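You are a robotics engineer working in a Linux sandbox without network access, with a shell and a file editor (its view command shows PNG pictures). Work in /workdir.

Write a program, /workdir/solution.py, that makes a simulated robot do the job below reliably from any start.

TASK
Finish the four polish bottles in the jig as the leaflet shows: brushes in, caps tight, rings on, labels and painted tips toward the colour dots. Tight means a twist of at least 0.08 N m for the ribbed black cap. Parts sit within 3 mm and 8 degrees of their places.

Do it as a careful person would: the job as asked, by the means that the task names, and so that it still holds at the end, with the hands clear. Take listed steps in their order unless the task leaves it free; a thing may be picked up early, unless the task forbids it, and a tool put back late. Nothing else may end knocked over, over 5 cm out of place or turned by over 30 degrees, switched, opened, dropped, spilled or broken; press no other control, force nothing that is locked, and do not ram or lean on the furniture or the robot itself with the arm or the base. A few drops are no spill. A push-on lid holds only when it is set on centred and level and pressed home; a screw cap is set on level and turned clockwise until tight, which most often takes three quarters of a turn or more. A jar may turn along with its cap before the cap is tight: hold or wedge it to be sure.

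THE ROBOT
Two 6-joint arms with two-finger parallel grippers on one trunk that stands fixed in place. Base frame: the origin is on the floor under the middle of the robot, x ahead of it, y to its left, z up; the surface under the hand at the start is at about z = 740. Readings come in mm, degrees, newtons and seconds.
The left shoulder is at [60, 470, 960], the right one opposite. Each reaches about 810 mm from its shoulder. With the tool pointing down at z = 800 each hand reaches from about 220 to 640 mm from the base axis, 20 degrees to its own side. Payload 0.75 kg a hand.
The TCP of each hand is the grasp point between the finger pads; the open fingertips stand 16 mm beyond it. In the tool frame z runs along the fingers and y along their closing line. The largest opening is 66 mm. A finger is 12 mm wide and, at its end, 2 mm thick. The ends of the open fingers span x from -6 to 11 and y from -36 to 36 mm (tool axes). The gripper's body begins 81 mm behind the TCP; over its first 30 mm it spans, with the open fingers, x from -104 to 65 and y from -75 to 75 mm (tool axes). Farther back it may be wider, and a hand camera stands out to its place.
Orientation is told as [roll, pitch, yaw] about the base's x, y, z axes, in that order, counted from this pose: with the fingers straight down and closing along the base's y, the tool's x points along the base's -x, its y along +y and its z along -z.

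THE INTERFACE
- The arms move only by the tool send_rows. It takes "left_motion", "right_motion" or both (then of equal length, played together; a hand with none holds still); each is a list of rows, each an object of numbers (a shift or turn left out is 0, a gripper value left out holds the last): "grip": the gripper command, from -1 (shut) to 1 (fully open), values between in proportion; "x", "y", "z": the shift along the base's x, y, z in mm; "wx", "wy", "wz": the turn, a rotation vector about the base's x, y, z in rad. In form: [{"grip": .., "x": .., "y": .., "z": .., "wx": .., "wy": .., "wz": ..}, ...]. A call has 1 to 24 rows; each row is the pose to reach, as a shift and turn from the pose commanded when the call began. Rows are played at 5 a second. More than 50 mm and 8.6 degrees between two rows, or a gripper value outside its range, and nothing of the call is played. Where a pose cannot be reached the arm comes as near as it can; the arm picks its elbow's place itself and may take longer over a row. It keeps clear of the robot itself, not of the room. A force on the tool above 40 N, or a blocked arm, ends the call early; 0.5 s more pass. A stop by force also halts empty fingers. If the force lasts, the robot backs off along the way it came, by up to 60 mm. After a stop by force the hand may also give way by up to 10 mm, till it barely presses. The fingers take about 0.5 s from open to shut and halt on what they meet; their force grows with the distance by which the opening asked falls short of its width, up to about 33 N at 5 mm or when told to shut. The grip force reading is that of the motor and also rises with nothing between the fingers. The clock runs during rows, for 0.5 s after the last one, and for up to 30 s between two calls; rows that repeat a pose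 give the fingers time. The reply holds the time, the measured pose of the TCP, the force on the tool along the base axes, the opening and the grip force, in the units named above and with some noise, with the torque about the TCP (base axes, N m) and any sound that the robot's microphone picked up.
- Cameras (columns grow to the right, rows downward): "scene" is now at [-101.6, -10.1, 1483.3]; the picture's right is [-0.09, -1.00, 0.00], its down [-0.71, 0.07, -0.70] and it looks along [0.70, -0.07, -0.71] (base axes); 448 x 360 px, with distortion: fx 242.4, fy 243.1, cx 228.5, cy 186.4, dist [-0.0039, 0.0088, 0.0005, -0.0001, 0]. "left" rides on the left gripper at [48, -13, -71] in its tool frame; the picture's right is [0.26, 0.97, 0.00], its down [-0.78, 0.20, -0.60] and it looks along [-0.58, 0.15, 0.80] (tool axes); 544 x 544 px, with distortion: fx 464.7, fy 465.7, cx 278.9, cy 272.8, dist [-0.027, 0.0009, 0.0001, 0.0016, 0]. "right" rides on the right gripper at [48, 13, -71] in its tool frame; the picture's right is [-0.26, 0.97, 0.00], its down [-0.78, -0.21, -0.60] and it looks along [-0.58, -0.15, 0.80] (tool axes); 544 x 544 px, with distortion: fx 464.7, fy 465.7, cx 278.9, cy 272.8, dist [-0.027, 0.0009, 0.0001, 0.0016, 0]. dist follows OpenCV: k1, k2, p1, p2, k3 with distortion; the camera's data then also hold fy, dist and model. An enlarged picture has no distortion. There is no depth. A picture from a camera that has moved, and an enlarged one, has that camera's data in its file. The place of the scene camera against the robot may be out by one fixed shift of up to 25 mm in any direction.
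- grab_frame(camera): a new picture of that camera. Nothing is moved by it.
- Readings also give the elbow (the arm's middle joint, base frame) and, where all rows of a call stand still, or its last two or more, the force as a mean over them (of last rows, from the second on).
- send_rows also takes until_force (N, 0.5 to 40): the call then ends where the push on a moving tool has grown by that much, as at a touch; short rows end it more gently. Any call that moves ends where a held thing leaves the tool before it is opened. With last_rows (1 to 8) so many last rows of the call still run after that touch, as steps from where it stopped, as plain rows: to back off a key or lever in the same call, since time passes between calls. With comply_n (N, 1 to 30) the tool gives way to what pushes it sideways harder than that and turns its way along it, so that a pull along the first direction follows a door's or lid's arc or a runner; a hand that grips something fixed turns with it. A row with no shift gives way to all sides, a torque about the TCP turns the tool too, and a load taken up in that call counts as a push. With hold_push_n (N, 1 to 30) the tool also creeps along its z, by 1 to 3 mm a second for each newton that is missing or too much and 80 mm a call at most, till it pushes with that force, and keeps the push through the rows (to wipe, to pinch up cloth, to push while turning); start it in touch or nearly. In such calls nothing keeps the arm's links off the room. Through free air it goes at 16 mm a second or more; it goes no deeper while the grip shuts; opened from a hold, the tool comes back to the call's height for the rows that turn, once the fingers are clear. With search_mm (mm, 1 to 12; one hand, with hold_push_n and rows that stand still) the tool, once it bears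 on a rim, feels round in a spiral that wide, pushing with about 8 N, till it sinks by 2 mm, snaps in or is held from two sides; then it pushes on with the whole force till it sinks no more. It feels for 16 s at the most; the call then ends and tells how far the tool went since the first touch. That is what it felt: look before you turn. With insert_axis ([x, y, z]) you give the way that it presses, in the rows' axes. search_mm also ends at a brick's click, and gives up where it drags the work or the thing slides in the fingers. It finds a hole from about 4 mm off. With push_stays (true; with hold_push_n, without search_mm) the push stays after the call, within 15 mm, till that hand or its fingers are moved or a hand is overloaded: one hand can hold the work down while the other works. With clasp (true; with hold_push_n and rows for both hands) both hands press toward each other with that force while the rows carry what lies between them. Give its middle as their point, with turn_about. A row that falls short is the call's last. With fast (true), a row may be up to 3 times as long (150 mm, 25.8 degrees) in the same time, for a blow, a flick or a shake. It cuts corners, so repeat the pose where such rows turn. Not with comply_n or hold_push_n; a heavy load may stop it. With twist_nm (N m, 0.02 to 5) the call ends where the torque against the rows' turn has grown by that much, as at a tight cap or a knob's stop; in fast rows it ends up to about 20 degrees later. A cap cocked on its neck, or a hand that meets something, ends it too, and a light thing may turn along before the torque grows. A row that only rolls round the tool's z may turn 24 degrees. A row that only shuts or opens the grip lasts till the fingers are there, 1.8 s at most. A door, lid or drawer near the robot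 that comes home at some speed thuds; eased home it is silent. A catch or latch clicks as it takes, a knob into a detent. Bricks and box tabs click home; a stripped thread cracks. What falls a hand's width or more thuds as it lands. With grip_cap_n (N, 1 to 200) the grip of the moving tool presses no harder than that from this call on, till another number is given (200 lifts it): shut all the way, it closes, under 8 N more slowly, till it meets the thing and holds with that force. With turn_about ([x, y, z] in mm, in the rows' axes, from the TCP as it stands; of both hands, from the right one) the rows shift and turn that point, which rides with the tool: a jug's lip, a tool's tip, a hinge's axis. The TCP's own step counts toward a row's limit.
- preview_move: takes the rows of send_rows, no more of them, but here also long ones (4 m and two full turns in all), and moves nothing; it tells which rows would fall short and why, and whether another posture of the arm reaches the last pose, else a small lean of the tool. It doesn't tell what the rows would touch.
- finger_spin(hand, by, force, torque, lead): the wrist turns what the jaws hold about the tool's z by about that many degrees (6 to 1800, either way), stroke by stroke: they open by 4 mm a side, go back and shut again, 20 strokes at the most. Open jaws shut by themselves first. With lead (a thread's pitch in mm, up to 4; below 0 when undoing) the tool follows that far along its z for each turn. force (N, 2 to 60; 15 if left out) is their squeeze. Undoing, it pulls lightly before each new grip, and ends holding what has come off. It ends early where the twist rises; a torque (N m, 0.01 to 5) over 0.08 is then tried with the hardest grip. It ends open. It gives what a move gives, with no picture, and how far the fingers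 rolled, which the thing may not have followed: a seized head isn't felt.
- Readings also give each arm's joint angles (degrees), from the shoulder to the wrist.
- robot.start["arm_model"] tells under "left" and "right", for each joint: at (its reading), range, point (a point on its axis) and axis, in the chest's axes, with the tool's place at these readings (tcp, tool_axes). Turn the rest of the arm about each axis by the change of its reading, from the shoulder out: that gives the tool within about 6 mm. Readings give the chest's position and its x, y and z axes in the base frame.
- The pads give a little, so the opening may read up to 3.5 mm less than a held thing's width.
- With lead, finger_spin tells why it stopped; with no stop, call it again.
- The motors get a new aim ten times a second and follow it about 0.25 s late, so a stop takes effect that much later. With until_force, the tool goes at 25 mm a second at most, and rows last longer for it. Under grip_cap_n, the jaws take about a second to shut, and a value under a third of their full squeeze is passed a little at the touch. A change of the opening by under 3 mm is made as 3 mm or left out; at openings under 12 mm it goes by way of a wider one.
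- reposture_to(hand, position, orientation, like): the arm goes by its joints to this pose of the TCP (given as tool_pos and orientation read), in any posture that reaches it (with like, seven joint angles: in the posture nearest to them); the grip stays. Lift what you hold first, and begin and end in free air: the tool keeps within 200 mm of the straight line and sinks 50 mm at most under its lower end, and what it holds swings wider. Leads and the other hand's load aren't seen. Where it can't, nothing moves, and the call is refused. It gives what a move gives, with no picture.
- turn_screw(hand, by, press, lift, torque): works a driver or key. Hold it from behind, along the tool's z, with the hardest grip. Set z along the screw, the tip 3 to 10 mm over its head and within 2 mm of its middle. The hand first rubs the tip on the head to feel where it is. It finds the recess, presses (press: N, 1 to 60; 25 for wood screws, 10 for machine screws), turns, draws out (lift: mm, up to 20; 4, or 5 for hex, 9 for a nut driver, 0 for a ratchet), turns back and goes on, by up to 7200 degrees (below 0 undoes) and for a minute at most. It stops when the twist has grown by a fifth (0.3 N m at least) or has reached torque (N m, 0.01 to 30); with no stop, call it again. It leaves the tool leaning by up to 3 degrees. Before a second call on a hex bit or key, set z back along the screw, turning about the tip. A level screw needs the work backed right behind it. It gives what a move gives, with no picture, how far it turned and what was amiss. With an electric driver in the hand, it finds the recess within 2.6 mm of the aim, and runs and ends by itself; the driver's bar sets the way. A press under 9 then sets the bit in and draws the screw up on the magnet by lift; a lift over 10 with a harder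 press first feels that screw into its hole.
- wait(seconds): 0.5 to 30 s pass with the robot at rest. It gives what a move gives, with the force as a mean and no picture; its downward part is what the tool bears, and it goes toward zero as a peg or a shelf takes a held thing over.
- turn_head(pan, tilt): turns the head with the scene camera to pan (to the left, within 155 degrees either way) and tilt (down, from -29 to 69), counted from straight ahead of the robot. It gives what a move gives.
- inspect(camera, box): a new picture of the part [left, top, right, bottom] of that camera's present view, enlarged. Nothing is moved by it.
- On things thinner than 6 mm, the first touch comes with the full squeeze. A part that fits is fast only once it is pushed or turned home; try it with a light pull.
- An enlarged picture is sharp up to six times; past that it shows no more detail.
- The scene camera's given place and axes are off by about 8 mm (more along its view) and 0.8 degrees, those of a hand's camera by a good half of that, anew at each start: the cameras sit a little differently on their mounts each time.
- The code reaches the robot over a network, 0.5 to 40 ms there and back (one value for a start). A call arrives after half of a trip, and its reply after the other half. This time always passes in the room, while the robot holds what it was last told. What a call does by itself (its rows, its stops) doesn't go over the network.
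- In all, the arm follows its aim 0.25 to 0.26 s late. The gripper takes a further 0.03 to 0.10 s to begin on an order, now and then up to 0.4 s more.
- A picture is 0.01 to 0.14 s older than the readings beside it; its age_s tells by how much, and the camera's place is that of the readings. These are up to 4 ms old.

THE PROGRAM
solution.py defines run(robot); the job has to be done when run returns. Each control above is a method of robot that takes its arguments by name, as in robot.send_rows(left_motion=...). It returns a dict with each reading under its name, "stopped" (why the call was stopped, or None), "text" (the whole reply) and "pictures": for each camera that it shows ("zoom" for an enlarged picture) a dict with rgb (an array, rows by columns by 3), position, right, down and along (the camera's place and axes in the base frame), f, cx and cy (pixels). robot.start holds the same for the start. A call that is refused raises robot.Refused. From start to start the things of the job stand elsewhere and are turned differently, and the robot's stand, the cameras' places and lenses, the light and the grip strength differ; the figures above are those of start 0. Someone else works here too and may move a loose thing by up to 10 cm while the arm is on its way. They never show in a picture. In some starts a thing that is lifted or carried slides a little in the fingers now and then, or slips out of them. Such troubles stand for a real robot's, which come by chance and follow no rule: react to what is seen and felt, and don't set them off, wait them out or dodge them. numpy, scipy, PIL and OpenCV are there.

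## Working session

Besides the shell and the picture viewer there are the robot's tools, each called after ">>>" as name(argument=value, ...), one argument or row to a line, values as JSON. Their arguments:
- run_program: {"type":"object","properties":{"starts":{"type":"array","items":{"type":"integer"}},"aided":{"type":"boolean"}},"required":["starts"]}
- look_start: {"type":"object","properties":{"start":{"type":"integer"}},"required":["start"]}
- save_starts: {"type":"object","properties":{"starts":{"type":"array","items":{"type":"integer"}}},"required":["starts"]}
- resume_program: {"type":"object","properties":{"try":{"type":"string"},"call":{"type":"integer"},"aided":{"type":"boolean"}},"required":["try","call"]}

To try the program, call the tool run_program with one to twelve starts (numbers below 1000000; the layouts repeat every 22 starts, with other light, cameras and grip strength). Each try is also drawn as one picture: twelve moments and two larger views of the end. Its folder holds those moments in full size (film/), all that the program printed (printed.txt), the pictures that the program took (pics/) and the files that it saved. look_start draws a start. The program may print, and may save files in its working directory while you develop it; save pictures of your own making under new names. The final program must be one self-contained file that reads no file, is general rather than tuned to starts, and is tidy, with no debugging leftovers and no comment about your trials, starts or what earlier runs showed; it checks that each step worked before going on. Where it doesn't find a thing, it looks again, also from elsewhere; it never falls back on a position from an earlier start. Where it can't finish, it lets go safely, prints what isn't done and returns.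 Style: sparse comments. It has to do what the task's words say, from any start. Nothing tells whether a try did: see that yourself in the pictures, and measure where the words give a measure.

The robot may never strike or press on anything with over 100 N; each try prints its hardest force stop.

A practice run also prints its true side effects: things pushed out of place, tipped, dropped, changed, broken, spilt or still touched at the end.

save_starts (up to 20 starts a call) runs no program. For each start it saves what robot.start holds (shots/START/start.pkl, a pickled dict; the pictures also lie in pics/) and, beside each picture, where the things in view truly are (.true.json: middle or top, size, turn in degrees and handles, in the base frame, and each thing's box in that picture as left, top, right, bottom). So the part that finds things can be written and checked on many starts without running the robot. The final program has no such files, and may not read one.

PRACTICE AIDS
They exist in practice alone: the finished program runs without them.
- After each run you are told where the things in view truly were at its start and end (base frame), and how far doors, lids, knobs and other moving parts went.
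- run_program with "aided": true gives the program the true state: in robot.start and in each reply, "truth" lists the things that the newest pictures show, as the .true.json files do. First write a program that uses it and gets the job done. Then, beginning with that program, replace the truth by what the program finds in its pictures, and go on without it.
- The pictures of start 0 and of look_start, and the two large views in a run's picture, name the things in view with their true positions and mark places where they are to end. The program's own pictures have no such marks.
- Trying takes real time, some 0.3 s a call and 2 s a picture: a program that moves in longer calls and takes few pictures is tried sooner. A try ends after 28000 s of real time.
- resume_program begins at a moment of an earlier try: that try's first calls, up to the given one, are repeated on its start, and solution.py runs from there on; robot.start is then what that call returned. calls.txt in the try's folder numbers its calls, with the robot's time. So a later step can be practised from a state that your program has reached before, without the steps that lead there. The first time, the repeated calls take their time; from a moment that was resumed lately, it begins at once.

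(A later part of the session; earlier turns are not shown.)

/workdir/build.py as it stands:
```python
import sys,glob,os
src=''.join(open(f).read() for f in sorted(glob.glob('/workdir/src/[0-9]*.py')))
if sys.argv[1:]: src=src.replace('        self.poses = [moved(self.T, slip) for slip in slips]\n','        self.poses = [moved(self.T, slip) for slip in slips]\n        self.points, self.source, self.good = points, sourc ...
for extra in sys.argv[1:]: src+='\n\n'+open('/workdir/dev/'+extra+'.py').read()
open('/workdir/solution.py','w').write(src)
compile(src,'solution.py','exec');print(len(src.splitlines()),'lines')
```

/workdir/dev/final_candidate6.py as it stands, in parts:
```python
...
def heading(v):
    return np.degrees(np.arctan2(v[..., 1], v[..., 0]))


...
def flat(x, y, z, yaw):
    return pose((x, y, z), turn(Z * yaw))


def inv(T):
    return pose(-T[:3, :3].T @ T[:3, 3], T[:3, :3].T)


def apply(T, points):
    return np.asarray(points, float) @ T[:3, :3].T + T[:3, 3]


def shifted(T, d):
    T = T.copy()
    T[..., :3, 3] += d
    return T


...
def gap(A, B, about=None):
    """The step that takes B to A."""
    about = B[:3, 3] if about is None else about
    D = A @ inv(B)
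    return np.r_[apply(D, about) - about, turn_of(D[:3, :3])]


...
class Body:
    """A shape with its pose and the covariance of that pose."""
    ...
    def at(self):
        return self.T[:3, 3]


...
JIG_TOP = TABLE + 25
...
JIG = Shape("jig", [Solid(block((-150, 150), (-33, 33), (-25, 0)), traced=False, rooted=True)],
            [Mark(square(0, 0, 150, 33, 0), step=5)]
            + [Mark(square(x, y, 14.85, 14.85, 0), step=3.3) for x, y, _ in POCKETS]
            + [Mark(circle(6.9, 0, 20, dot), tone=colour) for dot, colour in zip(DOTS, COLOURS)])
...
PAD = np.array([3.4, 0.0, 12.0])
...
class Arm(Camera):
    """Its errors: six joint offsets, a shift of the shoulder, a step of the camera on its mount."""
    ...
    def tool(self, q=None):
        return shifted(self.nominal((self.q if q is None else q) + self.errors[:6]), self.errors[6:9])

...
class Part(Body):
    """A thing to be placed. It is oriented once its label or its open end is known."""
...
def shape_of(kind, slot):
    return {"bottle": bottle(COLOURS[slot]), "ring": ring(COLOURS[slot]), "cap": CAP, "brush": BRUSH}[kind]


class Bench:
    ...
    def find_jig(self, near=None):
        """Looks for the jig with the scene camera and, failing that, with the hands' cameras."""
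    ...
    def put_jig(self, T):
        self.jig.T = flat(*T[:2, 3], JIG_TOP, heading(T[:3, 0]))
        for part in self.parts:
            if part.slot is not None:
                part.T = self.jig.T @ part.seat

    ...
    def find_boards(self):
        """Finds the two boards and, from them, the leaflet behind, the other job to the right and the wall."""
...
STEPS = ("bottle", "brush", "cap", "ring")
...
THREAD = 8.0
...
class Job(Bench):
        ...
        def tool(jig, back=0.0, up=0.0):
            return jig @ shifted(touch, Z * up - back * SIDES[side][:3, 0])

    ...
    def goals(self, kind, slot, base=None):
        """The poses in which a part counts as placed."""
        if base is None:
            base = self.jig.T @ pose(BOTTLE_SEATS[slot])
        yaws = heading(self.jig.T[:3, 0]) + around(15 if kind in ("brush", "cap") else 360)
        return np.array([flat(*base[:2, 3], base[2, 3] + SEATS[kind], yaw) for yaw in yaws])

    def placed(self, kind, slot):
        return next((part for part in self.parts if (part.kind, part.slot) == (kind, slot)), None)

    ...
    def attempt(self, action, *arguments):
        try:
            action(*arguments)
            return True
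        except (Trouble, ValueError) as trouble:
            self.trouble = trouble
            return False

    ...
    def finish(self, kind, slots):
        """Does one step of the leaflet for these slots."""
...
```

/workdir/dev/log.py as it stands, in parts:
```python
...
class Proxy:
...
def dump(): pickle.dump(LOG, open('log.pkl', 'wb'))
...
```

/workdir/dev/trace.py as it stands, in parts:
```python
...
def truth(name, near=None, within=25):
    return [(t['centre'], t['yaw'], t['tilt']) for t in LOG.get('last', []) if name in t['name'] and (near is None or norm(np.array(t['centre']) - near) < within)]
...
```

```bash
cd /workdir && cat dev/fulljig.py | head -60; echo ------; cat dev/log.py | head -120; echo -----; cat dev/trace.py | head -80; sed -n 1895,1940p runs/073_start2464/calls.txt
```

```text
import sys; sys.path.insert(0,'/workdir/dev')
exec(open('/workdir/dev/common.py').read())
res={l.split()[0]:int(l.split()[1]) for l in open('dev/resume.txt')}
run=sys.argv[1]; key=[k for k in res if k[4:]==run[4:]][0]
L=load(run); B=state(key,res[key]); rng=np.random.default_rng(0)
B.calibration.add=lambda *a:None
last=None
for i,v in enumerate(L['views']):
    if v['n']<res[key] or v['cam']!='scene' or v['tag']!='find_jig': continue
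    t=[x for x in v['truth'] if 'capping' in x['name']]
    if not t or (last is not None and last==t[0]['centre']): continue
    last=t[0]['centre']; true=flat(*last[:2],JIG_TOP,t[0]['yaw'])
    w=view_of(v); w.camera=B.head; w.q=None
    out=f'{run} v{i} {last[:2]} {t[0]["yaw"]}:'
    for name,T in (('dots',spot_jig(w)),('filled',spot_jig(w,filled=[0,1,2,3])),*[('guess',moved(true,np.r_[rng.normal(0,7,2),0,0,0,rng.normal(0,3)])) for _ in range(2)]):
        if T is None: out+=f' {name} none |'; continue
        B.put_jig(T); f=B.sight_jig(w,learn=True); g=gap(T,true)
        out+=f' {name} {norm(g[:2]):.0f}/{g[5]:.0f}>'+(f'{f.score:.2f} {norm(gap(f.T,true)[:2]):.0f}/{gap(f.T,true)[5]:.0f}' if f else 'FAIL')+' |'
    print(out,flush=True)
------
import pickle, time, traceback, json, sys
np.set_printoptions(precision=2, suppress=True, linewidth=200)
LOG = dict(views=[], truth={}, n=0, t=0)
_out = open('log.txt', 'w')
_t0 = time.time()
def say(*a):
    print(f"[{LOG['n']} {LOG['t']:.0f}s v{len(LOG['views'])}]", *a, file=_out); _out.flush()
class Proxy:
    def __init__(s, robot):
        s.robot = robot; s.start = robot.start; s.Refused = robot.Refused; s.note(robot.start)
    def note(s, r):
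        LOG['t'] = r.get('t', LOG['t'])
        if 'truth' in r: LOG['last'] = r['truth']
    def __getattr__(s, name):
        def call(**k):
            r = getattr(s.robot, name)(**k); LOG['n'] += 1; s.note(r)
            if name == 'send_rows': LOG.setdefault('moves', []).append((LOG['n'], {a: (b[-1] if a.endswith('motion') else b) for a, b in k.items()}, {a: b for a, b in r.items() if a not in ('pictures', 'text', 'truth')}))
            if r.get('stopped'): say('stopped:', r['stopped'])
            for l in r.get('text', '').splitlines():
                if 'sound' in l.lower() or 'hear' in l.lower(): say('text:', l[:200])
            return r
        return call
_look = Camera.look
def look(self, *a, **k):
    v = _look(self, *a, **k); v.n = len(LOG['views'])
    d = dict(n=LOG['n'], cam=self.name, q=self.q, f=v.f, c=v.centre, T=v.T, opening=getattr(self, 'opening', None),
             tool=self.tool() if self.name != 'scene' else None, tag=sys._getframe(1).f_code.co_name, truth=LOG.get('last'), balance=self.balance)
    LOG['views'].append(d)
    return v
Camera.look = look
def record(view, f):
    if f is not None and f.count and hasattr(view, 'n'):
        m = f.source == 0; LOG['views'][view.n].setdefault('fits', []).append((f.shape.name, np.float32(view.project(f.points[m])), np.float32(f.good[m]), f.score))
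_Fit = Fit.__init__
def _fit(self, views, *a, **k):
    _Fit(self, views, *a, **k)
    if sys._getframe(1).f_code.co_name not in ('at_rest', '<listcomp>', 'spot_board', 'fit_from', 'fit_at'): record(views[0], self)
Fit.__init__ = _fit
_detect = detect
def detect(views, *a, **k):
    f = _detect(views, *a, **k); record(views[0], f); return f
class _P(pickle.Pickler):
    def persistent_id(s, o):
        if isinstance(o, Proxy): return 'robot'
        if isinstance(o, (type, Shape)):
            for k, v in globals().items():
                if v is o and k[0] != '_' and (isinstance(o, Shape) or o.__module__ == Body.__module__): return k
        if isinstance(o, View): return 'none'
class _U(pickle.Unpickler):
    def persistent_load(s, k): return s.robot if k == 'robot' else None if k == 'none' else globals()[k]
def save(B, name, quiet=False):
    with open(f"state_{LOG['n']}.pkl", 'wb') as f: _P(f).dump(B)
    if not quiet: say('==', name, 'real %.0f' % (time.time() - _t0)); dump()
def dump(): pickle.dump(LOG, open('log.pkl', 'wb'))
def restore(robot):
    """Resumes from the checkpoint named in dev/resume.txt if the robot's clock has run."""
    if robot.start['t'] < 1: return None
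    run, n, _ = min((l.split() for l in open('/workdir/dev/resume.txt')), key=lambda l: abs(float(l[2]) - robot.start['t']))
    u = _U(open(f'/workdir/runs/{run}/state_{n}.pkl', 'rb')); u.robot = robot; B = u.load(); LOG['n'] = int(n)
    for arm in B.arms: arm.read(robot.start)
    return B
-----
def traced(cls, name, show=lambda self, a, k, r: ''):
    f = getattr(cls, name)
    def g(self, *a, **k):
        r = f(self, *a, **k)
        text = show(self, a, k, r)
        if text is not None: say(name, text)
        return r
    setattr(cls, name, g)
def brief(T): return f"({T[0,3]:.1f},{T[1,3]:.1f},{T[2,3]:.1f}) yaw {heading(T[:3,0]):.0f} tilt {angle(T[:3,2],Z):.1f}"
def nm(p): return f"{p.colour[:3]}-{p.kind}"
def truth(name, near=None, within=25):
    return [(t['centre'], t['yaw'], t['tilt']) for t in LOG.get('last', []) if name in t['name'] and (near is None or norm(np.array(t['centre']) - near) < within)]
def true_of(p, within=30): return truth({'cap': 'ribbed', 'brush': 'bottle brush', 'ring': f'{p.colour} swatch', 'bottle': f'{p.colour} bottle'}[p.kind], p.at, within if p.kind in ('cap', 'brush') else 999)
traced(Bench, 'find_jig', lambda s, a, k, r: brief(s.jig.T) + f' remote {remoteness(state_of(s.jig.T)):.0f} {truth("capping")}')
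traced(Bench, 'sight_jig', lambda s, a, k, r: (f'{a[0].camera.name} FAILED' if not r else None if r.score > .7 and norm(gap(r.T, s.jig.T, apply(r.T, POCKETS[2]))[:3]) < 4 else f'{a[0].camera.name} {r.score:.2f} n{r.count} res {gap(r.T,s.jig.T)}'))
traced(Bench, 'find_boards', lambda s, a, k, r: ' | '.join(brief(b.T) for b in s.boards) + f' racked {sum(p.racked for p in s.parts)}')
traced(Bench, 'survey', lambda s, a, k, r: f'missing {[(x.name,x.tone,n) for x,n in s.missing()]}')
traced(Bench, 'search', lambda s, a, k, r: f'missing {[(x.name,x.tone,n) for x,n in s.missing()]}')
traced(Bench, 'locate', lambda s, a, k, r: f'{nm(a[0])} {brief(a[0].T)} views {len(a[0].views)} oriented {a[0].oriented} {true_of(a[0])}')
traced(Bench, 'sight_fingers', lambda s, a, k, r: f'{a[0].name} {a[0].sighted} {a[0].errors[9:]}')
traced(Job, 'pull', lambda s, a, k, r: f'{a[0].name} slot {a[1]} to {a[2]}')
traced(Job, 'plan', lambda s, a, k, r: f'{nm(a[0])} {r.arm.name} final {r.final} cost {r.cost:.1f} w {r.width} open {r.opening:.0f} tilt {angle((a[0].T@r.reach)[:3,2],-Z):.0f}/{angle((r.target@r.grasp)[:3,2],-Z):.0f} to {brief(r.target)}')
traced(Job, 'twirl')
traced(Job, 'sight_seated', lambda s, a, k, r: None if a[1].kind != 'ring' else f'{r.score:.2f} n{r.count} {np.round(gap(r.T, a[2]), 1)} {r.cov[5, 5]:.1f} slant {angle(a[0].eye - a[1].at, Z):.0f} true {[wrap(t[1] - heading(s.jig.T[:3, 0])).round() for t in true_of(a[1])]}')
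traced(Job, 'grasp', lambda s, a, k, r: f'{nm(a[0])} {brief(a[0].T)} opening {a[1].arm.opening} held {gap(a[1].arm.held,inv(a[1].grasp))[:3]}')
_sl = Job.sight_load
def sl(self, arm, view, *a):
    h = arm.held; r = _sl(self, arm, view, *a); record(view, r); d = gap(arm.held, h)
    say('sight_load', (f'{r.score:.2f} n{r.count} {np.round(d,1)}' + ' SLID' * bool(norm(d[:3]) > 4 or norm(d[3:]) > 6) if r else 'NONE'), view.camera.name * (view.camera is not arm))
    if a: say('  load tilt %.1f' % angle((arm.tool() @ arm.held)[:3, 2], Z), (arm.tool() @ arm.held)[:3, 3], truth({'cap': 'ribbed', 'brush': 'bottle brush'}.get(arm.load.kind, arm.load.colour), arm.tool()[:3, 3], 50))
    return r
Job.sight_load = sl
traced(Job, 'lower', lambda s, a, k, r: f'short {r:.1f} miss {np.round(a[0].miss(a[1],a[2]),1)} F {a[0].force}')
traced(Job, 'rock', lambda s, a, k, r: str(r))
traced(Job, 'sight_stack', lambda s, a, k, r: 'FAILED' if r is None else None if norm((inv(s.jig.T)@r)[:3,3]-POCKETS[a[1]]-Z*8) < 2 else f'off jig {(inv(s.jig.T)@r)[:3,3]-POCKETS[a[1]]} yaw {heading((inv(s.jig.T)@r)[:3,0]):.1f}')
traced(Job, 'confirm', lambda s, a, k, r: f'OK {nm(a[0])} {a[0].slot} {true_of(a[0])} jig {truth("capping")}')
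_nudge = Arm.nudge
def nudge(self, step, point=PAD, rows=1):
    T = self.tool(); r = _nudge(self, step, point, rows)
    if LOG.get('fine'): say('   ', sys._getframe(1).f_code.co_name, 'step', step[:3], 'went', gap(self.tool(), T, apply(T, point))[:3], 'push %.1f' % self.push(), 'F', self.force)
    return r
Arm.nudge = nudge
_settle = Arm.settle
def settle(self, T, point=PAD, *a, **k):
    n = LOG['n']; _settle(self, T, point, *a, **k); m = self.miss(T, point)
    if norm(m[:2]) > 1.3 or LOG.get('fine'): say('settle', LOG['n'] - n, np.round(m, 1))
Arm.settle = settle
traced(Job, 'sight_cap', lambda s, a, k, r: f'height {r[1][2,3]-r[0][2]:.1f} lean {angle(r[1][:3,2],Z):.0f} truth {truth("ribbed", r[0]+Z*35)} jig {truth("capping")}')
_screw = Job.screw
def screw(self, arm, at):
    n = LOG['n']; r = _screw(self, arm, at)
    tw = [m[2][arm.name + '_moment'][2] for m in LOG['moves'] if m[0] > n]
    say('screw', '%.2f' % r, 'calls', len(tw), 'idle', tw[:5], 'median %.2f' % np.median(tw), 'last', tw[-9:]); return r
Job.screw = screw
traced(Job, 'stroke', lambda s, a, k, r: f'{r:.2f} q5 {a[0].q[5]:.0f}' if r else None)
_attempt = Job.attempt
def attempt(self, action, *a):
    try: r = _attempt(self, action, *a)
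    except Exception: dump(); say('CRASH', traceback.format_exc()); raise
    if not r: say('TROUBLE', action.__name__, [x for x in a if isinstance(x, (str, int))], self.trouble)
    save(self, f'{action.__name__} {[x for x in a if isinstance(x, (str, int))]}', quiet=r and action.__name__ == 'advance' and not self.finished(*a))
    return r
Job.attempt = attempt
_Job, _run = Job, run
def run(robot):
    global Job
    robot = Proxy(robot); B = restore(robot)
    if B:
        for p in B.parts: p.views = []
        B.prepare = lambda: None
        _init = _Job.__init__
        _Job.__init__ = lambda self, robot: self.__dict__.update({k: v for k, v in B.__dict__.items() if k != 'prepare'})
        _Job.prepare = lambda self: None
    _run(robot); say('END real %.0f cpu %.0f' % (time.time() - _t0, time.process_time())); dump()
1895 2946.4 s send_rows
1896 2947.1 s send_rows
1897 2947.9 s send_rows
1898 2948.6 s send_rows
1899 2950.8 s send_rows
1900 2952.9 s send_rows
1901 2954.1 s send_rows
1902 2956.0 s send_rows
1903 2956.1 s inspect
1904 2962.9 s send_rows
1905 2962.9 s inspect
1906 2963.0 s inspect
1907 2969.0 s send_rows
1908 2969.0 s inspect
1909 2970.3 s send_rows
1910 2971.4 s send_rows
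1911 2973.1 s send_rows
1912 2974.8 s send_rows
1913 2976.6 s send_rows
1914 2978.1 s send_rows
1915 2979.0 s send_rows
1916 2979.8 s send_rows
1917 2980.5 s send_rows
1918 2982.7 s send_rows
1919 2984.8 s send_rows
1920 2986.0 s send_rows
1921 2987.6 s send_rows
1922 2987.7 s inspect
1923 2994.8 s send_rows
1924 2994.8 s inspect
1925 2994.9 s inspect
1926 3001.0 s send_rows
1927 3001.0 s inspect
1928 3002.2 s send_rows
1929 3003.2 s send_rows
1930 3004.9 s send_rows
1931 3006.6 s send_rows
1932 3008.4 s send_rows
1933 3010.1 s send_rows
1934 3011.6 s send_rows
1935 3012.7 s send_rows
1936 3013.5 s send_rows
1937 3014.2 s send_rows
1938 3015.9 s send_rows
1939 3018.1 s send_rows
1940 3019.3 s send_rows
```

```bash
cd /workdir && sed -n 960,1145p solution.py; sed -n 1295,1457p solution.py
```

```text
    T, places, axes = chain(q)
    levers = np.cross(axes, apply(T, PAD) - places)
    turns = GIVE[:, None] * levers / 1000
    return turns, levers.T @ np.radians(turns)


class Arm(Camera):
    """Its errors: six joint offsets, a shift of the shoulder, a step of the camera on its mount."""
    wobble, slop = 0.15, 1.5

    def __init__(self, robot, name):
        super().__init__(robot, name, [1.5, 1.5, 1.5, 3, 3, 3, 6, 6, 4, 4, 4, 4, 0.5, 0.5, 0.5])
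        self.side = 1 if name == "left" else -1
        self.shoulder = np.array([60.0, 470.0 * self.side, 960.0])
        self.read(robot.start)
        self.slack, self.grip, self.sighted = np.zeros(6), 1.0, False
        self.load = self.held = None
        self.order, self.spindle = self.lead(self.q), 0 * Z
        axes = self.nominal(self.q)[:3, :3].T @ picture_pose(self.lens)[:3, :3]
        self.given = pose(LENS - Y * 12.72 * self.side, axes)

    def read(self, reply):
        R = Rotation.from_euler("xyz", reply[self.name + "_orientation"], degrees=True).as_matrix() @ DOWN
        q = joints_for(pose(np.array(reply[self.name + "_tool_pos"]) - self.shoulder, R))
        told = np.array(reply[self.name + "_joint angles"])[[0, 1, 3, 4, 5, 6]]
        told = told * ((-1, 1, 1, -1, 1, -1) if self.side > 0 else 1)
        self.q = q if np.all(np.abs(q - told) < 1.5) else told
        self.opening = reply[self.name + "_opening"]
        self.force, self.twist = reply[self.name + "_contact_force"], reply[self.name + "_moment"][2]
        self.stopped = reply.get("stopped")

    def nominal(self, q):
        return shifted(chain(q)[0], self.shoulder)

    def lead(self, q):
        return self.nominal(q + sag(q) + FRICTION * self.slack)

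    def tool(self, q=None):
        return shifted(self.nominal((self.q if q is None else q) + self.errors[:6]), self.errors[6:9])

    def joints(self, T):
        """NaN where out of reach, or where the elbow would swing out to the side, toward the wall."""
        q = joints_for(shifted(T, -self.shoulder - self.errors[6:9])) - self.errors[:6]
        swing, lean = np.radians(q[..., :1]), np.radians(q[..., 1:2])
        outward = self.side * np.sin(swing) * (UPPER_ARM[0] * np.cos(lean) + UPPER_ARM[2] * np.sin(lean))
        return np.where(outward < 55, q, np.nan)

    def mount(self):
        return moved(self.given, self.errors[9:])

    def place(self, q):
        return self.tool(q) @ self.mount()

    def jacobian(self, q, about):
        T, places, axes = chain(q + self.errors[:6])
        return np.hstack([screws(axes, places + self.shoulder + self.errors[6:9], about), slides(np.eye(3)),
                          slides(T[:3, :3].T), screws(T[:3, :3].T, self.place(q)[:3, 3], about)])

    def screens(self):
        return [Body(fingers(self.opening), self.tool())]

    def dropped(self):
        return self.load is not None and self.opening < 3

    def play(self, orders, grips=None, **options):
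        """Sends commanded poses, split up as far as the limits on rows ask."""
        rows, last = [], self.order
        for i, order in enumerate(orders):
            step = gap(order, last)
            count = int(max(norm(step[:3]) / 48, norm(step[3:]) / 8.3)) + 1
            rows += [(moved(last, step * k / count), self.grip if grips is None else grips[i])
                     for k in range(1, count + 1)]
            last = order
        for first in range(0, len(rows), 24):
            batch = rows[first:first + 24]
            steps = [gap(order, self.order) * np.r_[1, 1, 1, [np.pi / 180] * 3] for order, _ in batch]
            motion = [dict(zip(("x", "y", "z", "wx", "wy", "wz", "grip"), map(float, (*step, grip))))
                      for step, (_, grip) in zip(steps, batch)]
            try:
                self.read(self.robot.send_rows(**{self.name + "_motion": motion}, **options))
            except self.robot.Refused as refusal:
                raise Trouble(f"a move was refused: {refusal}")
            self.order, self.grip = batch[-1]
            if self.stopped:
                self.slack = np.zeros(6)
                self.order, self.spindle = self.lead(self.q), 0.1 * Z
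                return False
        return True

    def anchor(self):
        """Reckons the commanded pose anew after a free move; the spindle averages what these tell of its z axis."""
        order = self.lead(self.q)
        self.order, self.spindle = order, 0.95 * order[:3, :3].T @ self.order[:3, :3] @ self.spindle + Z

    def follow(self, path, free=True, hold=1, **options):
        """Runs through joint angles, leading each joint by its friction and its sag."""
        orders, last = [], self.q
        for q in path:
            slack = np.where(np.abs(q - last) > 0.02, np.sign(q - last), self.slack)
            reverses, self.slack = any(slack[:3] != self.slack[:3]), slack
            orders += [self.lead(last)] * (reverses and not orders) + [self.lead(q)]
            last = q
        done = self.play(orders + orders[-1:] * hold, **options)
        if self.dropped():
            raise Trouble(f"the {self.load.kind} has slipped out")
        if free and done:
            self.anchor()
        return done

    def line(self, T, pace=8.0, **options):
        """Moves the tool straight to a pose, by that many millimetres a row."""
        start = self.tool()
        step = gap(T, start)
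        shares = np.linspace(0, 1, int(max(norm(step[:3]) / pace, norm(step[3:]) / 5)) + 2)[1:]
        path = self.joints(np.array([moved(start, step * share) for share in shares]))
        path = path[np.isfinite(path).all(1)]
        if len(path) < 0.6 * len(shares):
            raise Trouble("out of reach")
        return self.follow(path, **options)

    def miss(self, T, point=PAD):
        return gap(T, self.tool(), apply(self.tool(), point))

    def push(self):
        """By how many millimetres the command lies lower than the last free move has needed."""
        return self.lead(self.q)[2, 3] - self.order[2, 3]

    def nudge(self, step, point=PAD, rows=1):
        about = apply(self.order, point)
        return self.play([moved(self.order, step * (k + 1) / rows, about) for k in range(rows)])

    def shove(self, poses):
        """Creeps through poses with the force that it takes, a little upward against jamming; tells how many it met."""
        force, last = np.zeros(2), self.q
        for count, T in enumerate(poses):
            q = self.joints(T)
            if not within_limits(q):
                return count
            self.slack, last = np.where(np.abs(q - last) > 0.02, np.sign(q - last), self.slack), q
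            turns, shifts = yielding(q)
            for _ in range(8):
                order = self.lead(q + turns @ np.r_[force, 0.15 * norm(force)])
                if norm(force) > 20 or not self.nudge(gap(order, self.order), 0 * Z) or self.miss(T)[2] < -6:
                    return count
                force += 0.5 * np.linalg.solve(shifts[:2, :2], self.miss(T)[:2])
                if norm(self.miss(T)[:2]) < 3.5:
                    break
        return len(poses)

    def roll(self, by, pace=8.0, sink=0.0, **options):
        """Turns the last joint alone; clockwise from above for a hand that points down."""
        step = np.r_[-Z * sink, self.order[:3, :3] @ unit(self.spindle) * by]
        count = int(abs(by) / pace + 0.99)
        return self.play([moved(self.order, step * (k + 1) / count) for k in range(count)], **options)

    def settle(self, T, point=PAD, onward=-Z, within=0.6, tries=5):
        """Runs up to a pose, each joint from the side on which it will go on, till friction leaves little miss."""
        trend = self.joints(shifted(T, onward * 15)) - self.joints(T)
        self.slack, mark = np.where(trend < -0.05, -1.0, 1.0), T
        for count in range(tries):
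            q = self.joints(mark)
            if not np.isfinite(q).all():
                raise Trouble("out of reach")
            lags = [RUN_UP + 2 * FRICTION] * 2 + [RUN_UP * k for k in (0.6, 0.3, 0, 0)]
            if not self.play([self.lead(q - self.slack * lag) for lag in lags]):
                raise Trouble("the hand met something")
            miss = self.miss(T, point)
            if norm(np.cross(miss[:3], onward)) < within * (1 + 0.15 * count) and norm(miss[:3]) < 2.5:
                break
            mark = moved(mark, miss * (0.6, 0.6, 0.6, 0.3, 0.3, 0.3), apply(mark, point))
        self.anchor()

    def sweep(self, *corners, pace=40.0):
        """Joint angles along a path through the corners, easing in and out."""
        corners = np.array([self.q, *corners])
        lengths = np.max(np.abs(np.diff(corners, axis=0)) * (10, 10, 7, 5, 5, 5), 1) + 1e-6
        run = np.r_[0, np.cumsum(lengths)]
        count = int(run[-1] / pace + 2)
        pace_of = np.minimum(1, np.minimum(np.arange(count) + 1, count - np.arange(count) - 0.6) / 2.5)
        at = np.cumsum(pace_of) / pace_of.sum() * run[-1]
        return np.stack([np.interp(at, run, corners[:, j]) for j in range(6)], 1)

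    def set_opening(self, opening, hold=3, **options):
        self.play([self.order] * (1 + hold), [np.clip(opening / 33 - 1, -1, 1)] * (1 + hold), **options)




def pinches(shape, closings, width, holds):
    """Tool poses in the thing's frame for each closing line and each (contact, depth, cost)."""
    axes = np.array([turn(y * tilt) @ np.stack([np.cross(y, z), y, z], 1)
                     for y in closings for z in [X if abs(y[2]) > 0.5 else -Z]
                     for tilt in (around(9) if abs(y[2]) > 0.5 else TILTS)])
    found = []
    for contact, depth, cost in holds:
        tools = poses_from(np.array(contact) - axes @ (PAD[0], 0, depth), axes)
        points = carried(tools, finger_points(width + 1.5))
        clear = np.min([solid.distance(points).min(1) for solid in shape.solids], 0) > 0
        found.append((tools[clear], np.full(clear.sum(), width), np.full(clear.sum(), float(cost))))
    return found


@functools.cache
def grasps(kind):
    """Tool poses in the part's frame, the widths that they hold and how much they are to be avoided."""
    def level(*azimuths):
        return [turn(Z * azimuth) @ X for azimuth in azimuths]

    if kind == "bottle":
        shape = bottle(None)
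        found = (pinches(shape, level(*around(90)), 28.0, [(Z * 3, 9.5, 0), (Z * -3, 8, 0.2), (Z * 5, 12, 0.6)])
                 + pinches(shape, level(*around(15)), 12.4, [(Z * 18.5, 12, 2.0)])
                 + pinches(shape, (Z, -Z), 48.0, [(Z * 0, 9, 1.0)]))
    elif kind == "cap":
        found = (pinches(CAP, level(*around(15)), 19.8, [(Z * 5, 7, 0), (Z * 2, 11, 0.3)])
                 + pinches(CAP, (Z, -Z), 36.0, [(Z * 0, 10, 1.0)]))
        for tools, _, costs in found:
            costs += 1.5 * (angle(tools[:, :3, :3] @ (LENS - PAD), Z) < 10)  # seen end on, its tilt would not show
    elif kind == "ring":
        found = []
        for azimuth in range(-48, 49, 12):
            skew = abs(azimuth) / 70
            holds = [(Z * 0, 12.7, skew), (Z * 1.5, 13, skew + 0.5), (Z * 2.5, 14, skew + 1.2)]
            found += pinches(ring(None), level(azimuth, azimuth + 180), 28.0, holds)
        found += pinches(ring(None), (Y, -Y), 50.6, [((0, -11.3, 4), 10.5, 5.0)])
    else:
        found = pinches(BRUSH, level(*around(15)), 9.0, [(Z * 20.5, 11.5, 0), (Z * 21.5, 13, 0.4), (Z * 21, 14.5, 1.5)])
        for tools, _, costs in found:
            costs += 3.5 * (tools[:, 2, 0] > 0.2)  # the head would hide the stem from the hand's camera
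    return tuple(np.concatenate(column) for column in zip(*found))


def hand_points(opening):
    return np.vstack([finger_points(opening), HAND_BODY])


def hull(points):
    return points[ConvexHull(points).vertices]


def hemmed(tools, costs, bodies, points=HAND_BODY[::3]):
    """The costs of tool poses, raised where the back of the hand comes near something."""
    ok = np.isfinite(costs)
    spare = room(tools[ok], points, bodies, 20)
    costs[ok] += np.where(spare < 6, np.inf, 2 * ramp(spare, 20, 6))
    return costs


def strain(arm, tools, rise=25.0):
    """How awkward tool poses are; infinite if they, or those somewhat above, are out of reach."""
    q, above = arm.joints(tools), arm.joints(shifted(tools, Z * np.array(rise)[..., None]))
    spare = np.minimum(q - JOINT_LOW, JOINT_HIGH - q)
    tilt = angle(tools[..., :3, 2], -Z)
    cost = (ramp(spare, 15, 0).sum(-1) + 2 * ramp(above[..., 2], 38, 24) + (tilt / 50) ** 2
            + ramp(tools[..., 2, 0], 0, -0.7) + np.abs(q[..., 5]) / 400 + np.abs(q[..., 3]) / 90)
    ok = within_limits(q) & within_limits(above) & (tilt < 75)
    ok[ok] = (tools[ok][:, 2, :3] @ hull(hand_points(20)).T).min(1) + tools[ok][:, 2, 3] > TABLE + 1
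    return np.where(ok, cost, np.inf)


def blindness(arm, tools):
    """How badly the hand's camera looks down on what the fingers hold."""
    slant = angle(tools[..., :3, :3] @ (arm.mount()[:3, 3] - PAD), Z)
    return np.where(slant > 62, np.inf, 2 * ramp(slant, 42, 62))


def crowding(tool, width, bodies, back):
    """The best opening for coming to a pose from that far back, and how tight it is; infinite if it hits."""
    best = (np.inf, None)
    poses = np.array([tool] + [shifted(tool, Z * 5 + back * share) for share in (0, 0.3, 0.6, 1)])
    for extra in (16, 8):
        opening = min(width + extra, 66)
        d = distances(carried(poses, hand_points(opening)), bodies, 12)
        if d.min() > 0.5:
            fine = len(finger_points(opening))
            cost = 1.5 * ramp(d[1:, :fine].min(), 5.5, 0) + 2 * ramp(d[:, fine:].min(), 12, 0) + 0.8 * (extra < 10)
            best = min(best, (cost, opening), key=lambda option: option[0])
            if cost < 0.8:
                break
    return best


def resting(part, spot, R):
    T = pose((*spot, 0), R)
    return shifted(T, Z * (TABLE - apply(T, part.shape.points)[:, 2].min()))


def stages(part, spots):
    """Poses in which a part can be put down for a new grasp."""
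    kinds = [np.eye(3)] * (part.kind != "brush")
    if part.kind == "cap" and part.T[2, 2] < -0.7:
        kinds.append(turn(X * 180))
    if part.kind == "brush" or (part.kind != "ring" and part.T[2, 2] < 0.7):
        lowest = min(range(4), key=lambda k: quarter(part.T, k)[2, 0])
        kinds.append(turn(Y * 90) @ turn(Z * -90 * lowest))
    return np.array([resting(part, spot, turn(Z * yaw) @ R) for spot in spots for R in kinds for yaw in around(18)])


class Move:
    """One grasp and the pose to which it carries the part."""

    def __init__(self, arm, reach, grasp, width, opening, target, final, cost):
        self.arm, self.reach, self.grasp, self.width, self.opening = arm, reach, grasp, width, opening
        self.target, self.final, self.cost = target, final, cost


def plan_move(arm, part, goals, spots, bodies, rise, slant=0.0, direct=True):
    """The first move of the cheapest way to one of the goals, or None. The grasp may be askew by the slant."""
    tools, widths, flaws = grasps(part.kind)
    if max(part.tries, part.grasped) > 3:  # after failures, other directions get their turn
        flaws = flaws + 1 + np.sin(tools[:, :3, 2] @ np.random.default_rng(part.tries + part.grasped).normal(0, 3, 3))
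    askew = [np.eye(4)] if not slant else [inv(part.T) @ moved(part.T, np.r_[0, 0, 0, axis * slant])
                                           for axis in (X, -X, Y, -Y, Z, -Z)]
    targets = np.concatenate([goals, stages(part, spots).reshape(-1, 4, 4)])
    final = np.arange(len(targets)) < len(goals)
    poses = targets[:, None] @ tools
    heights, weights = np.where(final, HOVER, 25)[:, None], np.where(final, 1.5, 0.7)[:, None]
    placing = hemmed(poses, weights * strain(arm, poses, heights), bodies)
    placing[final] += blindness(arm, poses[final])
    onward = np.where(final, 0, np.inf)
    for _ in range(2):
        onward[~final] = (placing[~final] + flaws + (placing + onward[:, None]).min(0)).min(1) + 2.5
    if not direct:
        onward[final] = np.inf
    placing = placing + onward[:, None]
    poses = part.T @ np.array(askew)[:, None] @ tools
    picking = np.where(within_limits(arm.joints(poses @ STAND_OFF)), strain(arm, poses, rise) + flaws, np.inf)
    total = picking + placing.min(0)
    best = None
    for variant, i in zip(*np.unravel_index(np.argsort(total, axis=None)[:500], total.shape)):
        if total[variant, i] >= (best.cost if best else np.inf):
            break
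        reach = askew[variant] @ tools[i]
        tool = part.T @ reach
        tight, opening = crowding(tool, widths[i] + slant / 3, bodies, -tool[:3, 2] * 40)
        for k in np.argsort(placing[:, i])[:6 * (opening is not None)]:
            cost = picking[variant, i] + tight + placing[k, i]
            if cost < (best.cost if best else np.inf):
                cost += crowding(targets[k] @ tools[i], widths[i] - 6, bodies, Z * 40)[0]
            if cost < (best.cost if best else np.inf):
                best = Move(arm, reach, tools[i], widths[i], opening, targets[k], final[k], cost)
    return best


# ------------------------------------------------------- drawing the jig near

SHOULDERS = np.array([(60, 470), (60, -470)])
JIG_RIM = np.vstack([grid(np.linspace(-150, 150, 9), (-33, 33)), grid((-150, 150), (0,))])
```

```bash
cd /workdir && sed -n 1636,1825p solution.py; grep -n "^FRICTION\|^RUN_UP\|^GIVE\|^STAND_OFF\|^PAD\|^SEATS\|^THREAD\|^STEPS" solution.py; sed -n 1860,1896p runs/073_start2464/calls.txt | tr '\n' ';'; grep -h -B14 -A6 "twirl" runs/071_start2434/log.txt | cut -c1-220 | head -70
```

```text
# -------------------------------------------------------- looking and moving

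class Part(Body):
    """A thing to be placed. It is oriented once its label or its open end is known."""

    def __init__(self, shape, T):
        super().__init__(shape, T)
        self.kind, self.colour = shape.name, shape.tone
        self.located, self.oriented = False, self.kind in ("ring", "brush")
        self.slot, self.done, self.tries, self.grasped, self.views = None, False, 0, 0, []

    @property
    def racked(self):
        return self.kind == "brush" and self.slot is None and self.T[2, 2] > 0.9


AREA = Shape("area", [Solid(lathe((120, 0), (120, 10)))])


def shape_of(kind, slot):
    return {"bottle": bottle(COLOURS[slot]), "ring": ring(COLOURS[slot]), "cap": CAP, "brush": BRUSH}[kind]


class Bench:
    """The robot, what it knows of the things on the table, and how it gets about."""

    def __init__(self, robot):
        self.robot = robot
        self.head = Head(robot)
        self.arms = self.left, self.right = Arm(robot, "left"), Arm(robot, "right")
        self.calibration = Calibration([self.head, *self.arms])
        self.jig, self.boards, self.parts, self.fixtures = None, [], [], [STAND]
        self.limits = np.array([(200, -450), (790, 540)], float)
        self.random, self.lost, self.trouble = np.random.default_rng(0), None, None
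        self.disproved, self.doubted = [], []

    def supports(self):
        return self.boards + [self.jig] * (self.jig is not None)

    def things(self, *but):
        held = [arm.load for arm in self.arms]
        return [body for body in self.supports() + self.parts if body not in (*but, *held)]

    def obstacles(self, *but):
        return self.fixtures + self.things(*but)

    def nearer(self, at):
        return min(self.arms, key=lambda arm: norm(at - arm.shoulder))

    # ---- moving

    def riders(self, arm):
        """Points of the hand and its load."""
        load = [apply(arm.held, arm.load.shape.surface)] if arm.load else []
        return np.vstack([hand_points(arm.opening), *load])

    def travel(self, arm, q, hold):
        if not np.isfinite(q).all():
            raise Trouble("out of reach")
        groups = [self.obstacles()] + [[CLUTTER]] * (arm.load is None)
        if not arm.follow(arm.sweep(*route(arm, q, self.riders(arm), groups)), hold=hold):
            raise Trouble(f"the {arm.name} arm was stopped: {arm.stopped}")

    def go(self, arm, q, hold=2):
        self.park(self.right if arm is self.left else self.left, 330)
        self.travel(arm, q, hold)

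    def park(self, arm, unless_beyond=np.inf):
        T = pose((300, 450 * arm.side, 930), aim(-10 * arm.side))
        if arm.tool()[1, 3] * arm.side < unless_beyond and norm(arm.miss(T)) > 30:
            self.travel(arm, arm.joints(T), 0)

    def overlook(self, at, span):
        """A picture by the scene camera with the arms out of the way."""
        for arm in self.arms:
            self.park(arm)
        return self.head.look(np.array(at, float), span)

    def watch(self, arm, body, earlier=(), wanted=None, slant=42, distances=(170, 220, 280)):
        """Looks at a thing from a new side, if possible from one of the wanted directions."""
        q, poses, eyes = (np.concatenate(column) for column in
                          zip(*[viewpoints(arm, body.at, distance) for distance in distances]))
        toward = unit(eyes - body.at)
        cost = np.abs(angle(toward, Z) - slant) / 25 + norm(eyes - body.at) / 200 + norm(q - arm.q) / 250
        cost += ramp(q[:, 2], 36, 24) + 0.3 * self.random.random(len(cost)) + 3 * hidden(body.at, eyes, [STAND])
        for view in earlier:
            cost += 2 * ramp(angle(toward, view.eye - body.at), 55, 10)
        if wanted is not None:
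            cost += 3 * ramp((toward @ wanted.T).max(1), 0.6, 0.2)
        order = np.argsort(cost)[:600]
        order = order[room(poses[order], hand_points(66), self.obstacles() + [CLUTTER], 15) > 12][:60]
        if not len(order):
            raise Trouble(f"no view of the {body.shape.name}")
        points = apply(body.T, body.shape.surface[::7])
        best = min(order, key=lambda i: cost[i] + 4 * hidden(eyes[i], points, self.things(body)).mean())
        if arm.opening < 60:
            arm.set_opening(66, 1)
        self.go(arm, q[best])
        return arm.look(body.at, body.shape.radius + 35)

    def scan(self, at):
        return self.watch(self.nearer(at), Body(AREA, pose(at)), distances=(300,))

    # ---- landmarks

    def find_jig(self, near=None):
        """Looks for the jig with the scene camera and, failing that, with the hands' cameras."""
        places = [near] * (near is not None) + [(520, 40), (350, 0), (520, 200), (520, -150)]
        last = self.jig.T if self.jig else None
        filled = [part.slot for part in self.parts if part.kind == "bottle" and part.slot is not None]
        closer = [last[:2, 3], (260, 0), (260, -150), (260, 150), (420, 0)] if self.jig else []
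        for count, at in enumerate(places + closer):
            at = np.r_[at, JIG_TOP]
            view = self.overlook(at, 190) if count < len(places) else self.scan(at)
            for T in [spot_jig(view)] + [spot_jig(view, filled=filled), last] * bool(filled):
                if T is not None:
                    self.jig = self.jig or Body(JIG, T)
                    self.put_jig(T)
                    self.calibration.mark(self.jig)
                    if self.sight_jig(self.head.look(self.jig.at, 165) if count < len(places) else view, learn=True):
                        return
            if last is not None:
                self.put_jig(last)
        raise Trouble("the jig is not in sight")

    def put_jig(self, T):
        self.jig.T = flat(*T[:2, 3], JIG_TOP, heading(T[:3, 0]))
        for part in self.parts:
            if part.slot is not None:
                part.T = self.jig.T @ part.seat

    def sight_jig(self, view, hiding=(), learn=False):
        """The fit of the jig in a picture, or None. It goes into the calibration or else into the jig's pose."""
        cov = view.camera.doubt(view.q, self.jig.at) + spread(6, 6, 1.5, 0.1, 0.1, 2)
        others = self.things(self.jig) + list(hiding)
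        starts = [(spot_jig(view, self.jig.T, cov), 2.5), (None, 6), (None, 14)]
        if view.camera is self.head:
            starts += [(shifted(self.jig.T, step), 4) for step in np.vstack([circle(6, 0, 6), circle(12, 0, 9)])]
        fit = max((Fit([view], JIG, self.jig.T, cov, others, reach, start) for start, reach in starts),
                  key=lambda fit: fit.score)
        if fit.score < (0.6 if fit.count >= 40 else 0.75) or fit.count < 20:
            return None
        if learn:
            self.calibration.add(view, fit, self.jig)
        self.put_jig(self.jig.T if learn else fit.T)
        return fit

    def sight_fingers(self, arm):
        """Finds how the camera sits on the hand from where the fingers show."""
        def worth(fit):
            points, normals, _ = outline(view, fit.shape, fit.T)
            return fit.score - sample(view.tone("black"), (view.project(points) + 5 * normals)[None]).mean()

        arm.set_opening(50)
        view = arm.look()
        shape, tool = view.screens.pop().shape, arm.tool()
        fits = [Fit([view], shape, tool, spread(6, 6, 6, 0.5, 0.5, 0.5), (), 3.5, tool @ pose(d))
                for d in grid(*[range(-12, 13, 6)] * 3)]
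        fit = max((fit for fit in fits if fit.score > 0.85), key=worth, default=None)
        if fit and fit.score > 0.92:
            self.calibration.add(view, fit)
            arm.sighted = True
        arm.set_opening(66, 1)

    def calibrate(self, arm, count):
        """Looks at the jig, each time from where the arm's pose is least certain."""
        if arm.opening < 60:
            arm.set_opening(66, 1)
        for _ in range(2 * count + 1):
            options = []
            for along, distance in ((-50, 170), (50, 170), (0, 240)):
                at = apply(self.jig.T, (along, 0, 0))
                q, poses, eyes = viewpoints(arm, at, distance)
                across = np.abs(poses[:, :3, 1] @ self.jig.T[:3, 0])
                keep = np.flatnonzero((across < 0.75) & (eyes[:, 2] > at[2] + 0.55 * distance))
                keep = self.random.permutation(keep)[:60]
                keep = keep[room(poses[keep], hand_points(66), self.obstacles() + [CLUTTER]) > 28]
                options += [(np.linalg.slogdet(arm.doubt(q[i], at))[1] - norm(q[i] - arm.q) / 150, q[i]) for i in keep]
            if not options:
                break
            self.go(arm, max(options, key=lambda option: option[0])[1])
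            if not arm.sighted:
                self.sight_fingers(arm)
            count -= bool(self.sight_jig(arm.look(), learn=True))
            if count <= 0 and arm.sighted:
                break
        if count > 0:
            raise Trouble(f"the {arm.name} hand gets no good view of the jig")

    def find_board(self, shape, side):
281:SEATS = {"bottle": 0.0, "brush": 11.4, "cap": 38.0, "ring": 17.0}
941:PAD = np.array([3.4, 0.0, 12.0])
943:FRICTION = np.array([0.27, 0.68, 0.42, 0.12, 0.15, 0.27])
944:RUN_UP = np.array([0.4, 1.2, 0.6, 1.0, 1.2, 0.8])
945:GIVE = np.array([0.75, 0.16, 0.15, 0.75, 0.35, 0.0])
1294:STAND_OFF = pose(Z * -45)
1993:STEPS = ("bottle", "brush", "cap", "ring")
1995:THREAD = 8.0
1860 2868.9 s send_rows;1861 2868.9 s inspect;1862 2875.8 s send_rows;1863 2875.8 s inspect;1864 2875.9 s inspect;1865 2881.8 s send_rows;1866 2881.8 s inspect;1867 2883.0 s send_rows;1868 2884.2 s send_rows;1869 2885.9 s send_rows;1870 2887.6 s send_rows;1871 2889.3 s send_rows;1872 2891.1 s send_rows;1873 2891.8 s send_rows;1874 2892.5 s send_rows;1875 2898.7 s send_rows;1876 2900.4 s send_rows;1877 2902.7 s send_rows;1878 2907.3 s send_rows;1879 2907.3 s inspect;1880 2907.4 s inspect;1881 2909.6 s send_rows;1882 2914.3 s send_rows;1883 2914.3 s inspect;1884 2920.5 s send_rows;1885 2920.5 s inspect;1886 2929.8 s send_rows;1887 2935.2 s send_rows;1888 2937.7 s send_rows;1889 2937.7 s inspect;1890 2939.0 s send_rows;1891 2939.9 s send_rows;1892 2941.6 s send_rows;1893 2943.4 s send_rows;1894 2944.9 s send_rows;1895 2946.4 s send_rows;1896 2947.1 s send_rows;[1398 2140s v153] TROUBLE g [] the ring does not sit right
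[1398 2140s v153] == g [] real 1407
[1400 2143s v154] sight_seated 0.93 n30 [-1.   0.1  0.2 -0.4  0.3  1.6] 0.7 slant 9 true [np.float64(1.0)]
[1400 2143s v154] confirm OK tea-ring 1 [([448.0, -2.0, 790.0], 103.0, 0)] jig [([435.0, 31.0, 752.0], 102.0, 0)]
[1400 2143s v154] == g [] real 1415
[1405 2158s v155] sight_seated 0.75 n31 [-0.4 -0.  -0.6 -0.4 -0.4 -1.4] 1.1 slant 11 true [np.float64(-1.0)]
[1405 2158s v155] confirm OK pur-ring 2 [([434.0, 66.0, 790.0], 101.0, 0)] jig [([435.0, 31.0, 752.0], 102.0, 0)]
[1405 2158s v155] == g [] real 1427
[1407 2162s v156] sight_seated 0.78 n31 [-0.6 -0.8 -0.9  0.2  0.2 -0.3] 0.6 slant 9 true [np.float64(0.0)]
[1407 2162s v156] confirm OK ora-ring 3 [([419.0, 136.0, 790.0], 102.0, 0)] jig [([435.0, 31.0, 752.0], 102.0, 0)]
[1407 2162s v156] == g [] real 1439
[1407 2162s v156] plan pin-ring right final True cost 0.3 w 28.0 open 44 tilt 0/0 to (457.0,-75.7,790.0) yaw 102 tilt 0.0
[1416 2183s v157] settle 3 [ 3.2  2.   0.7  0.2 -0.4  0. ]
[1418 2186s v157] grasp pin-ring (456.3,-74.5,790.7) yaw 106 tilt 0.1 opening 27.0 held [-0.31  0.   -0.02]
[1423 2192s v157] twirl 
[1426 2198s v158] sight_seated 0.91 n31 [ 0.   0.7  0.9  0.8 -0.1 -1.8] 0.7 slant 9 true [np.float64(-2.0)]
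[1426 2198s v158] confirm OK pin-ring 0 [([465.0, -72.0, 790.0], 100.0, 0)] jig [([435.0, 31.0, 752.0], 102.0, 0)]
[1426 2198s v158] == advance ['ring', 0] real 1461
[1426 2198s v158] PUSH left 7 shift [-11.08 -28.86 -12.  ] cost 0.0 tilt 24 from (438.2,31.2,765.0) yaw 102 tilt 0.0 astray 204 home [532.12  -8.39  98.51]
[1430 2214s v159]    hover sight left 0.96 n64 change [ 0.3 -0.2  0.1 -0.1  0.1 -0.1] sd [0.1 0.1 0.2 0.1 0.2 0.1]
[1431 2215s v159]     line miss [-1.6  3.2 -3.4  0.5  0.4  0.1] tip [378.1  85.1 818.8] z 813.6 F [-4.0, 5.2, 2.8]
--
[1517 2325s v169] sight_seated 0.90 n33 [-1.1  0.6  0.7 -0.3 -0.2  0.4] 0.6 slant 10 true [np.float64(1.0)]
[1517 2325s v169] confirm OK pin-ring 0 [([550.0, -82.0, 790.0], 97.0, 0)] jig [([531.0, 24.0, 752.0], 96.0, 0)]
[1517 2325s v169] == g [] real 1605
[1519 2329s v170] sight_seated 0.92 n34 [-1.1  0.1  0.1 -0.7 -0.8  1.2] 0.6 slant 10 true [np.float64(2.0)]
[1519 2329s v170] confirm OK tea-ring 1 [([541.0, -11.0, 790.0], 98.0, 0)] jig [([531.0, 24.0, 752.0], 96.0, 0)]
[1519 2329s v170] == g [] real 1613
[1523 2342s v171] sight_seated 0.75 n31 [-1.3  0.2  0.4  0.5  0.5 -4.5] 0.8 slant 11 true [np.float64(-4.0)]
[1523 2342s v171] TROUBLE g [] the ring does not sit right
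[1523 2342s v171] == g [] real 1625
[1525 2346s v172] sight_seated 0.76 n29 [-0.9 -0.3  0.2 -0.1  0.5 -1. ] 0.9 slant 10 true [np.float64(-0.0)]
[1525 2346s v172] confirm OK ora-ring 3 [([525.0, 131.0, 790.0], 96.0, 0)] jig [([531.0, 24.0, 752.0], 96.0, 0)]
[1525 2346s v172] == g [] real 1632
[1525 2346s v172] plan pur-ring left final True cost 2.1 w 28.0 open 44 tilt 18/18 to (526.4,59.1,790.0) yaw 96 tilt 0.0
[1534 2370s v173] grasp pur-ring (525.6,58.8,789.5) yaw 92 tilt 0.1 opening 26.2 held [ 0.56 -0.    0.07]
[1539 2377s v173] twirl 
[1542 2380s v174] sight_seated 0.88 n34 [ 0.3  0.2 -0.4  0.5  0.1  4. ] 0.5 slant 9 true [np.float64(4.0)]
[1542 2380s v174] TROUBLE advance ['ring', 2] the ring does not sit right
[1542 2380s v174] == advance ['ring', 2] real 1653
[1546 2389s v176] find_jig (535.8,24.2,765.0) yaw 96 tilt 0.0 remote 219 [([531.0, 24.0, 752.0], 96.0, 0)]
[1546 2389s v176] == recover [] real 1658
[1546 2389s v176] plan pur-ring left final True cost 2.1 w 28.0 open 44 tilt 18/18 to (528.9,59.6,790.0) yaw 96 tilt 0.0
[1555 2407s v177] grasp pur-ring (528.0,60.0,789.5) yaw 100 tilt 0.1 opening 26.7 held [-1.34  0.    0.43]
[1560 2413s v177] twirl 
[1563 2416s v178] sight_seated 0.77 n38 [ 0.7 -0.7  0.5  0.1  0.3 -0.6] 0.3 slant 10 true [np.float64(-0.0)]
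[1563 2416s v178] confirm OK pur-ring 2 [([536.0, 59.0, 790.0], 96.0, 0)] jig [([531.0, 24.0, 752.0], 96.0, 0)]
[1563 2416s v178] == advance ['ring', 2] real 1677
[1563 2416s v178] PUSH left 11 shift [-25.   0.   0.] cost 0.0 tilt 24 from (534.1,23.9,765.0) yaw 96 tilt 0.0 astray 65 home [532.12  -8.39  98.51]
[1567 2431s v179]    hover sight left 0.97 n86 change [-0.5 -0.5 -0.6 -0.1 -0.  -0. ] sd [0.1 0.2 0.2 0.2 0.2 0. ]
[1568 2432s v179]     line miss [-0.2 -0.6  0.4 -0.1 -0.   0. ] tip [507.8 186.7 814.1] z 809.4 F [-1.3, -0.2, 2.5]
```

```bash
cd /workdir && cat > dev/stuckring.py <<'EOF'
def ring_now(job, text, arm):
    job.robot.grab_frame(camera=arm.name)
    t = truth('purple swatch'); b = truth('purple bottle')
    if not t:
        job.robot.grab_frame(camera='scene'); t = truth('purple swatch'); b = truth('purple bottle')
    T = arm.tool()
    say('   RING', text, t, b, 'tip', apply(T, PAD).round(1), 'closing %.1f' % heading(T[:3, 1]), 'q', arm.q.round(1), 'open', arm.opening, 'F', arm.force)
_nudge3 = Arm.nudge
def nudge3(self, step, *a, **k):
    T0 = self.tool(); r = _nudge3(self, step, *a, **k); f = sys._getframe(1)
    say('    nudge', f.f_code.co_name, np.round(step, 1), 'went', np.round(gap(self.tool(), T0, apply(T0, PAD)), 1)); ring_now(LOG_JOB[0], 'after nudge', self)
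    return r
Arm.nudge = nudge3
_so = Arm.set_opening
def so(self, opening, *a, **k):
    near = LOG_JOB and self.tool()[2, 3] < 830
    if near: ring_now(LOG_JOB[0], f'before opening {opening:.0f}', self)
    _so(self, opening, *a, **k)
    if near: ring_now(LOG_JOB[0], f'after opening {opening:.0f}', self)
Arm.set_opening = so
LOG_JOB = []
def run(robot):
    robot = Proxy(robot); job = Job(robot)
    job.jig = Body(JIG, flat(534, 79, JIG_TOP, -34))
    for slot in range(4):
        for kind in STEPS:
            T = job.goals(kind, slot)[0]
            p = Part(shape_of(kind, slot), T); p.slot, p.seat, p.done, p.oriented = slot, inv(job.jig.T) @ T, True, True
            if kind == 'cap': p.seat = shifted(p.seat, -Z * THREAD)
            job.parts.append(p)
    job.put_jig(job.jig.T)
    job.find_jig(job.jig.at[:2])
    for arm in job.arms: job.attempt(job.calibrate, arm, 3)
    job.find_boards()
    LOG_JOB.append(job)
    job.attempt(job.confirm, job.placed('ring', 2))
    job.finish('ring', [2])
    dump()
EOF
python3 build.py log trace stuckring
```

```text
2807 lines
```

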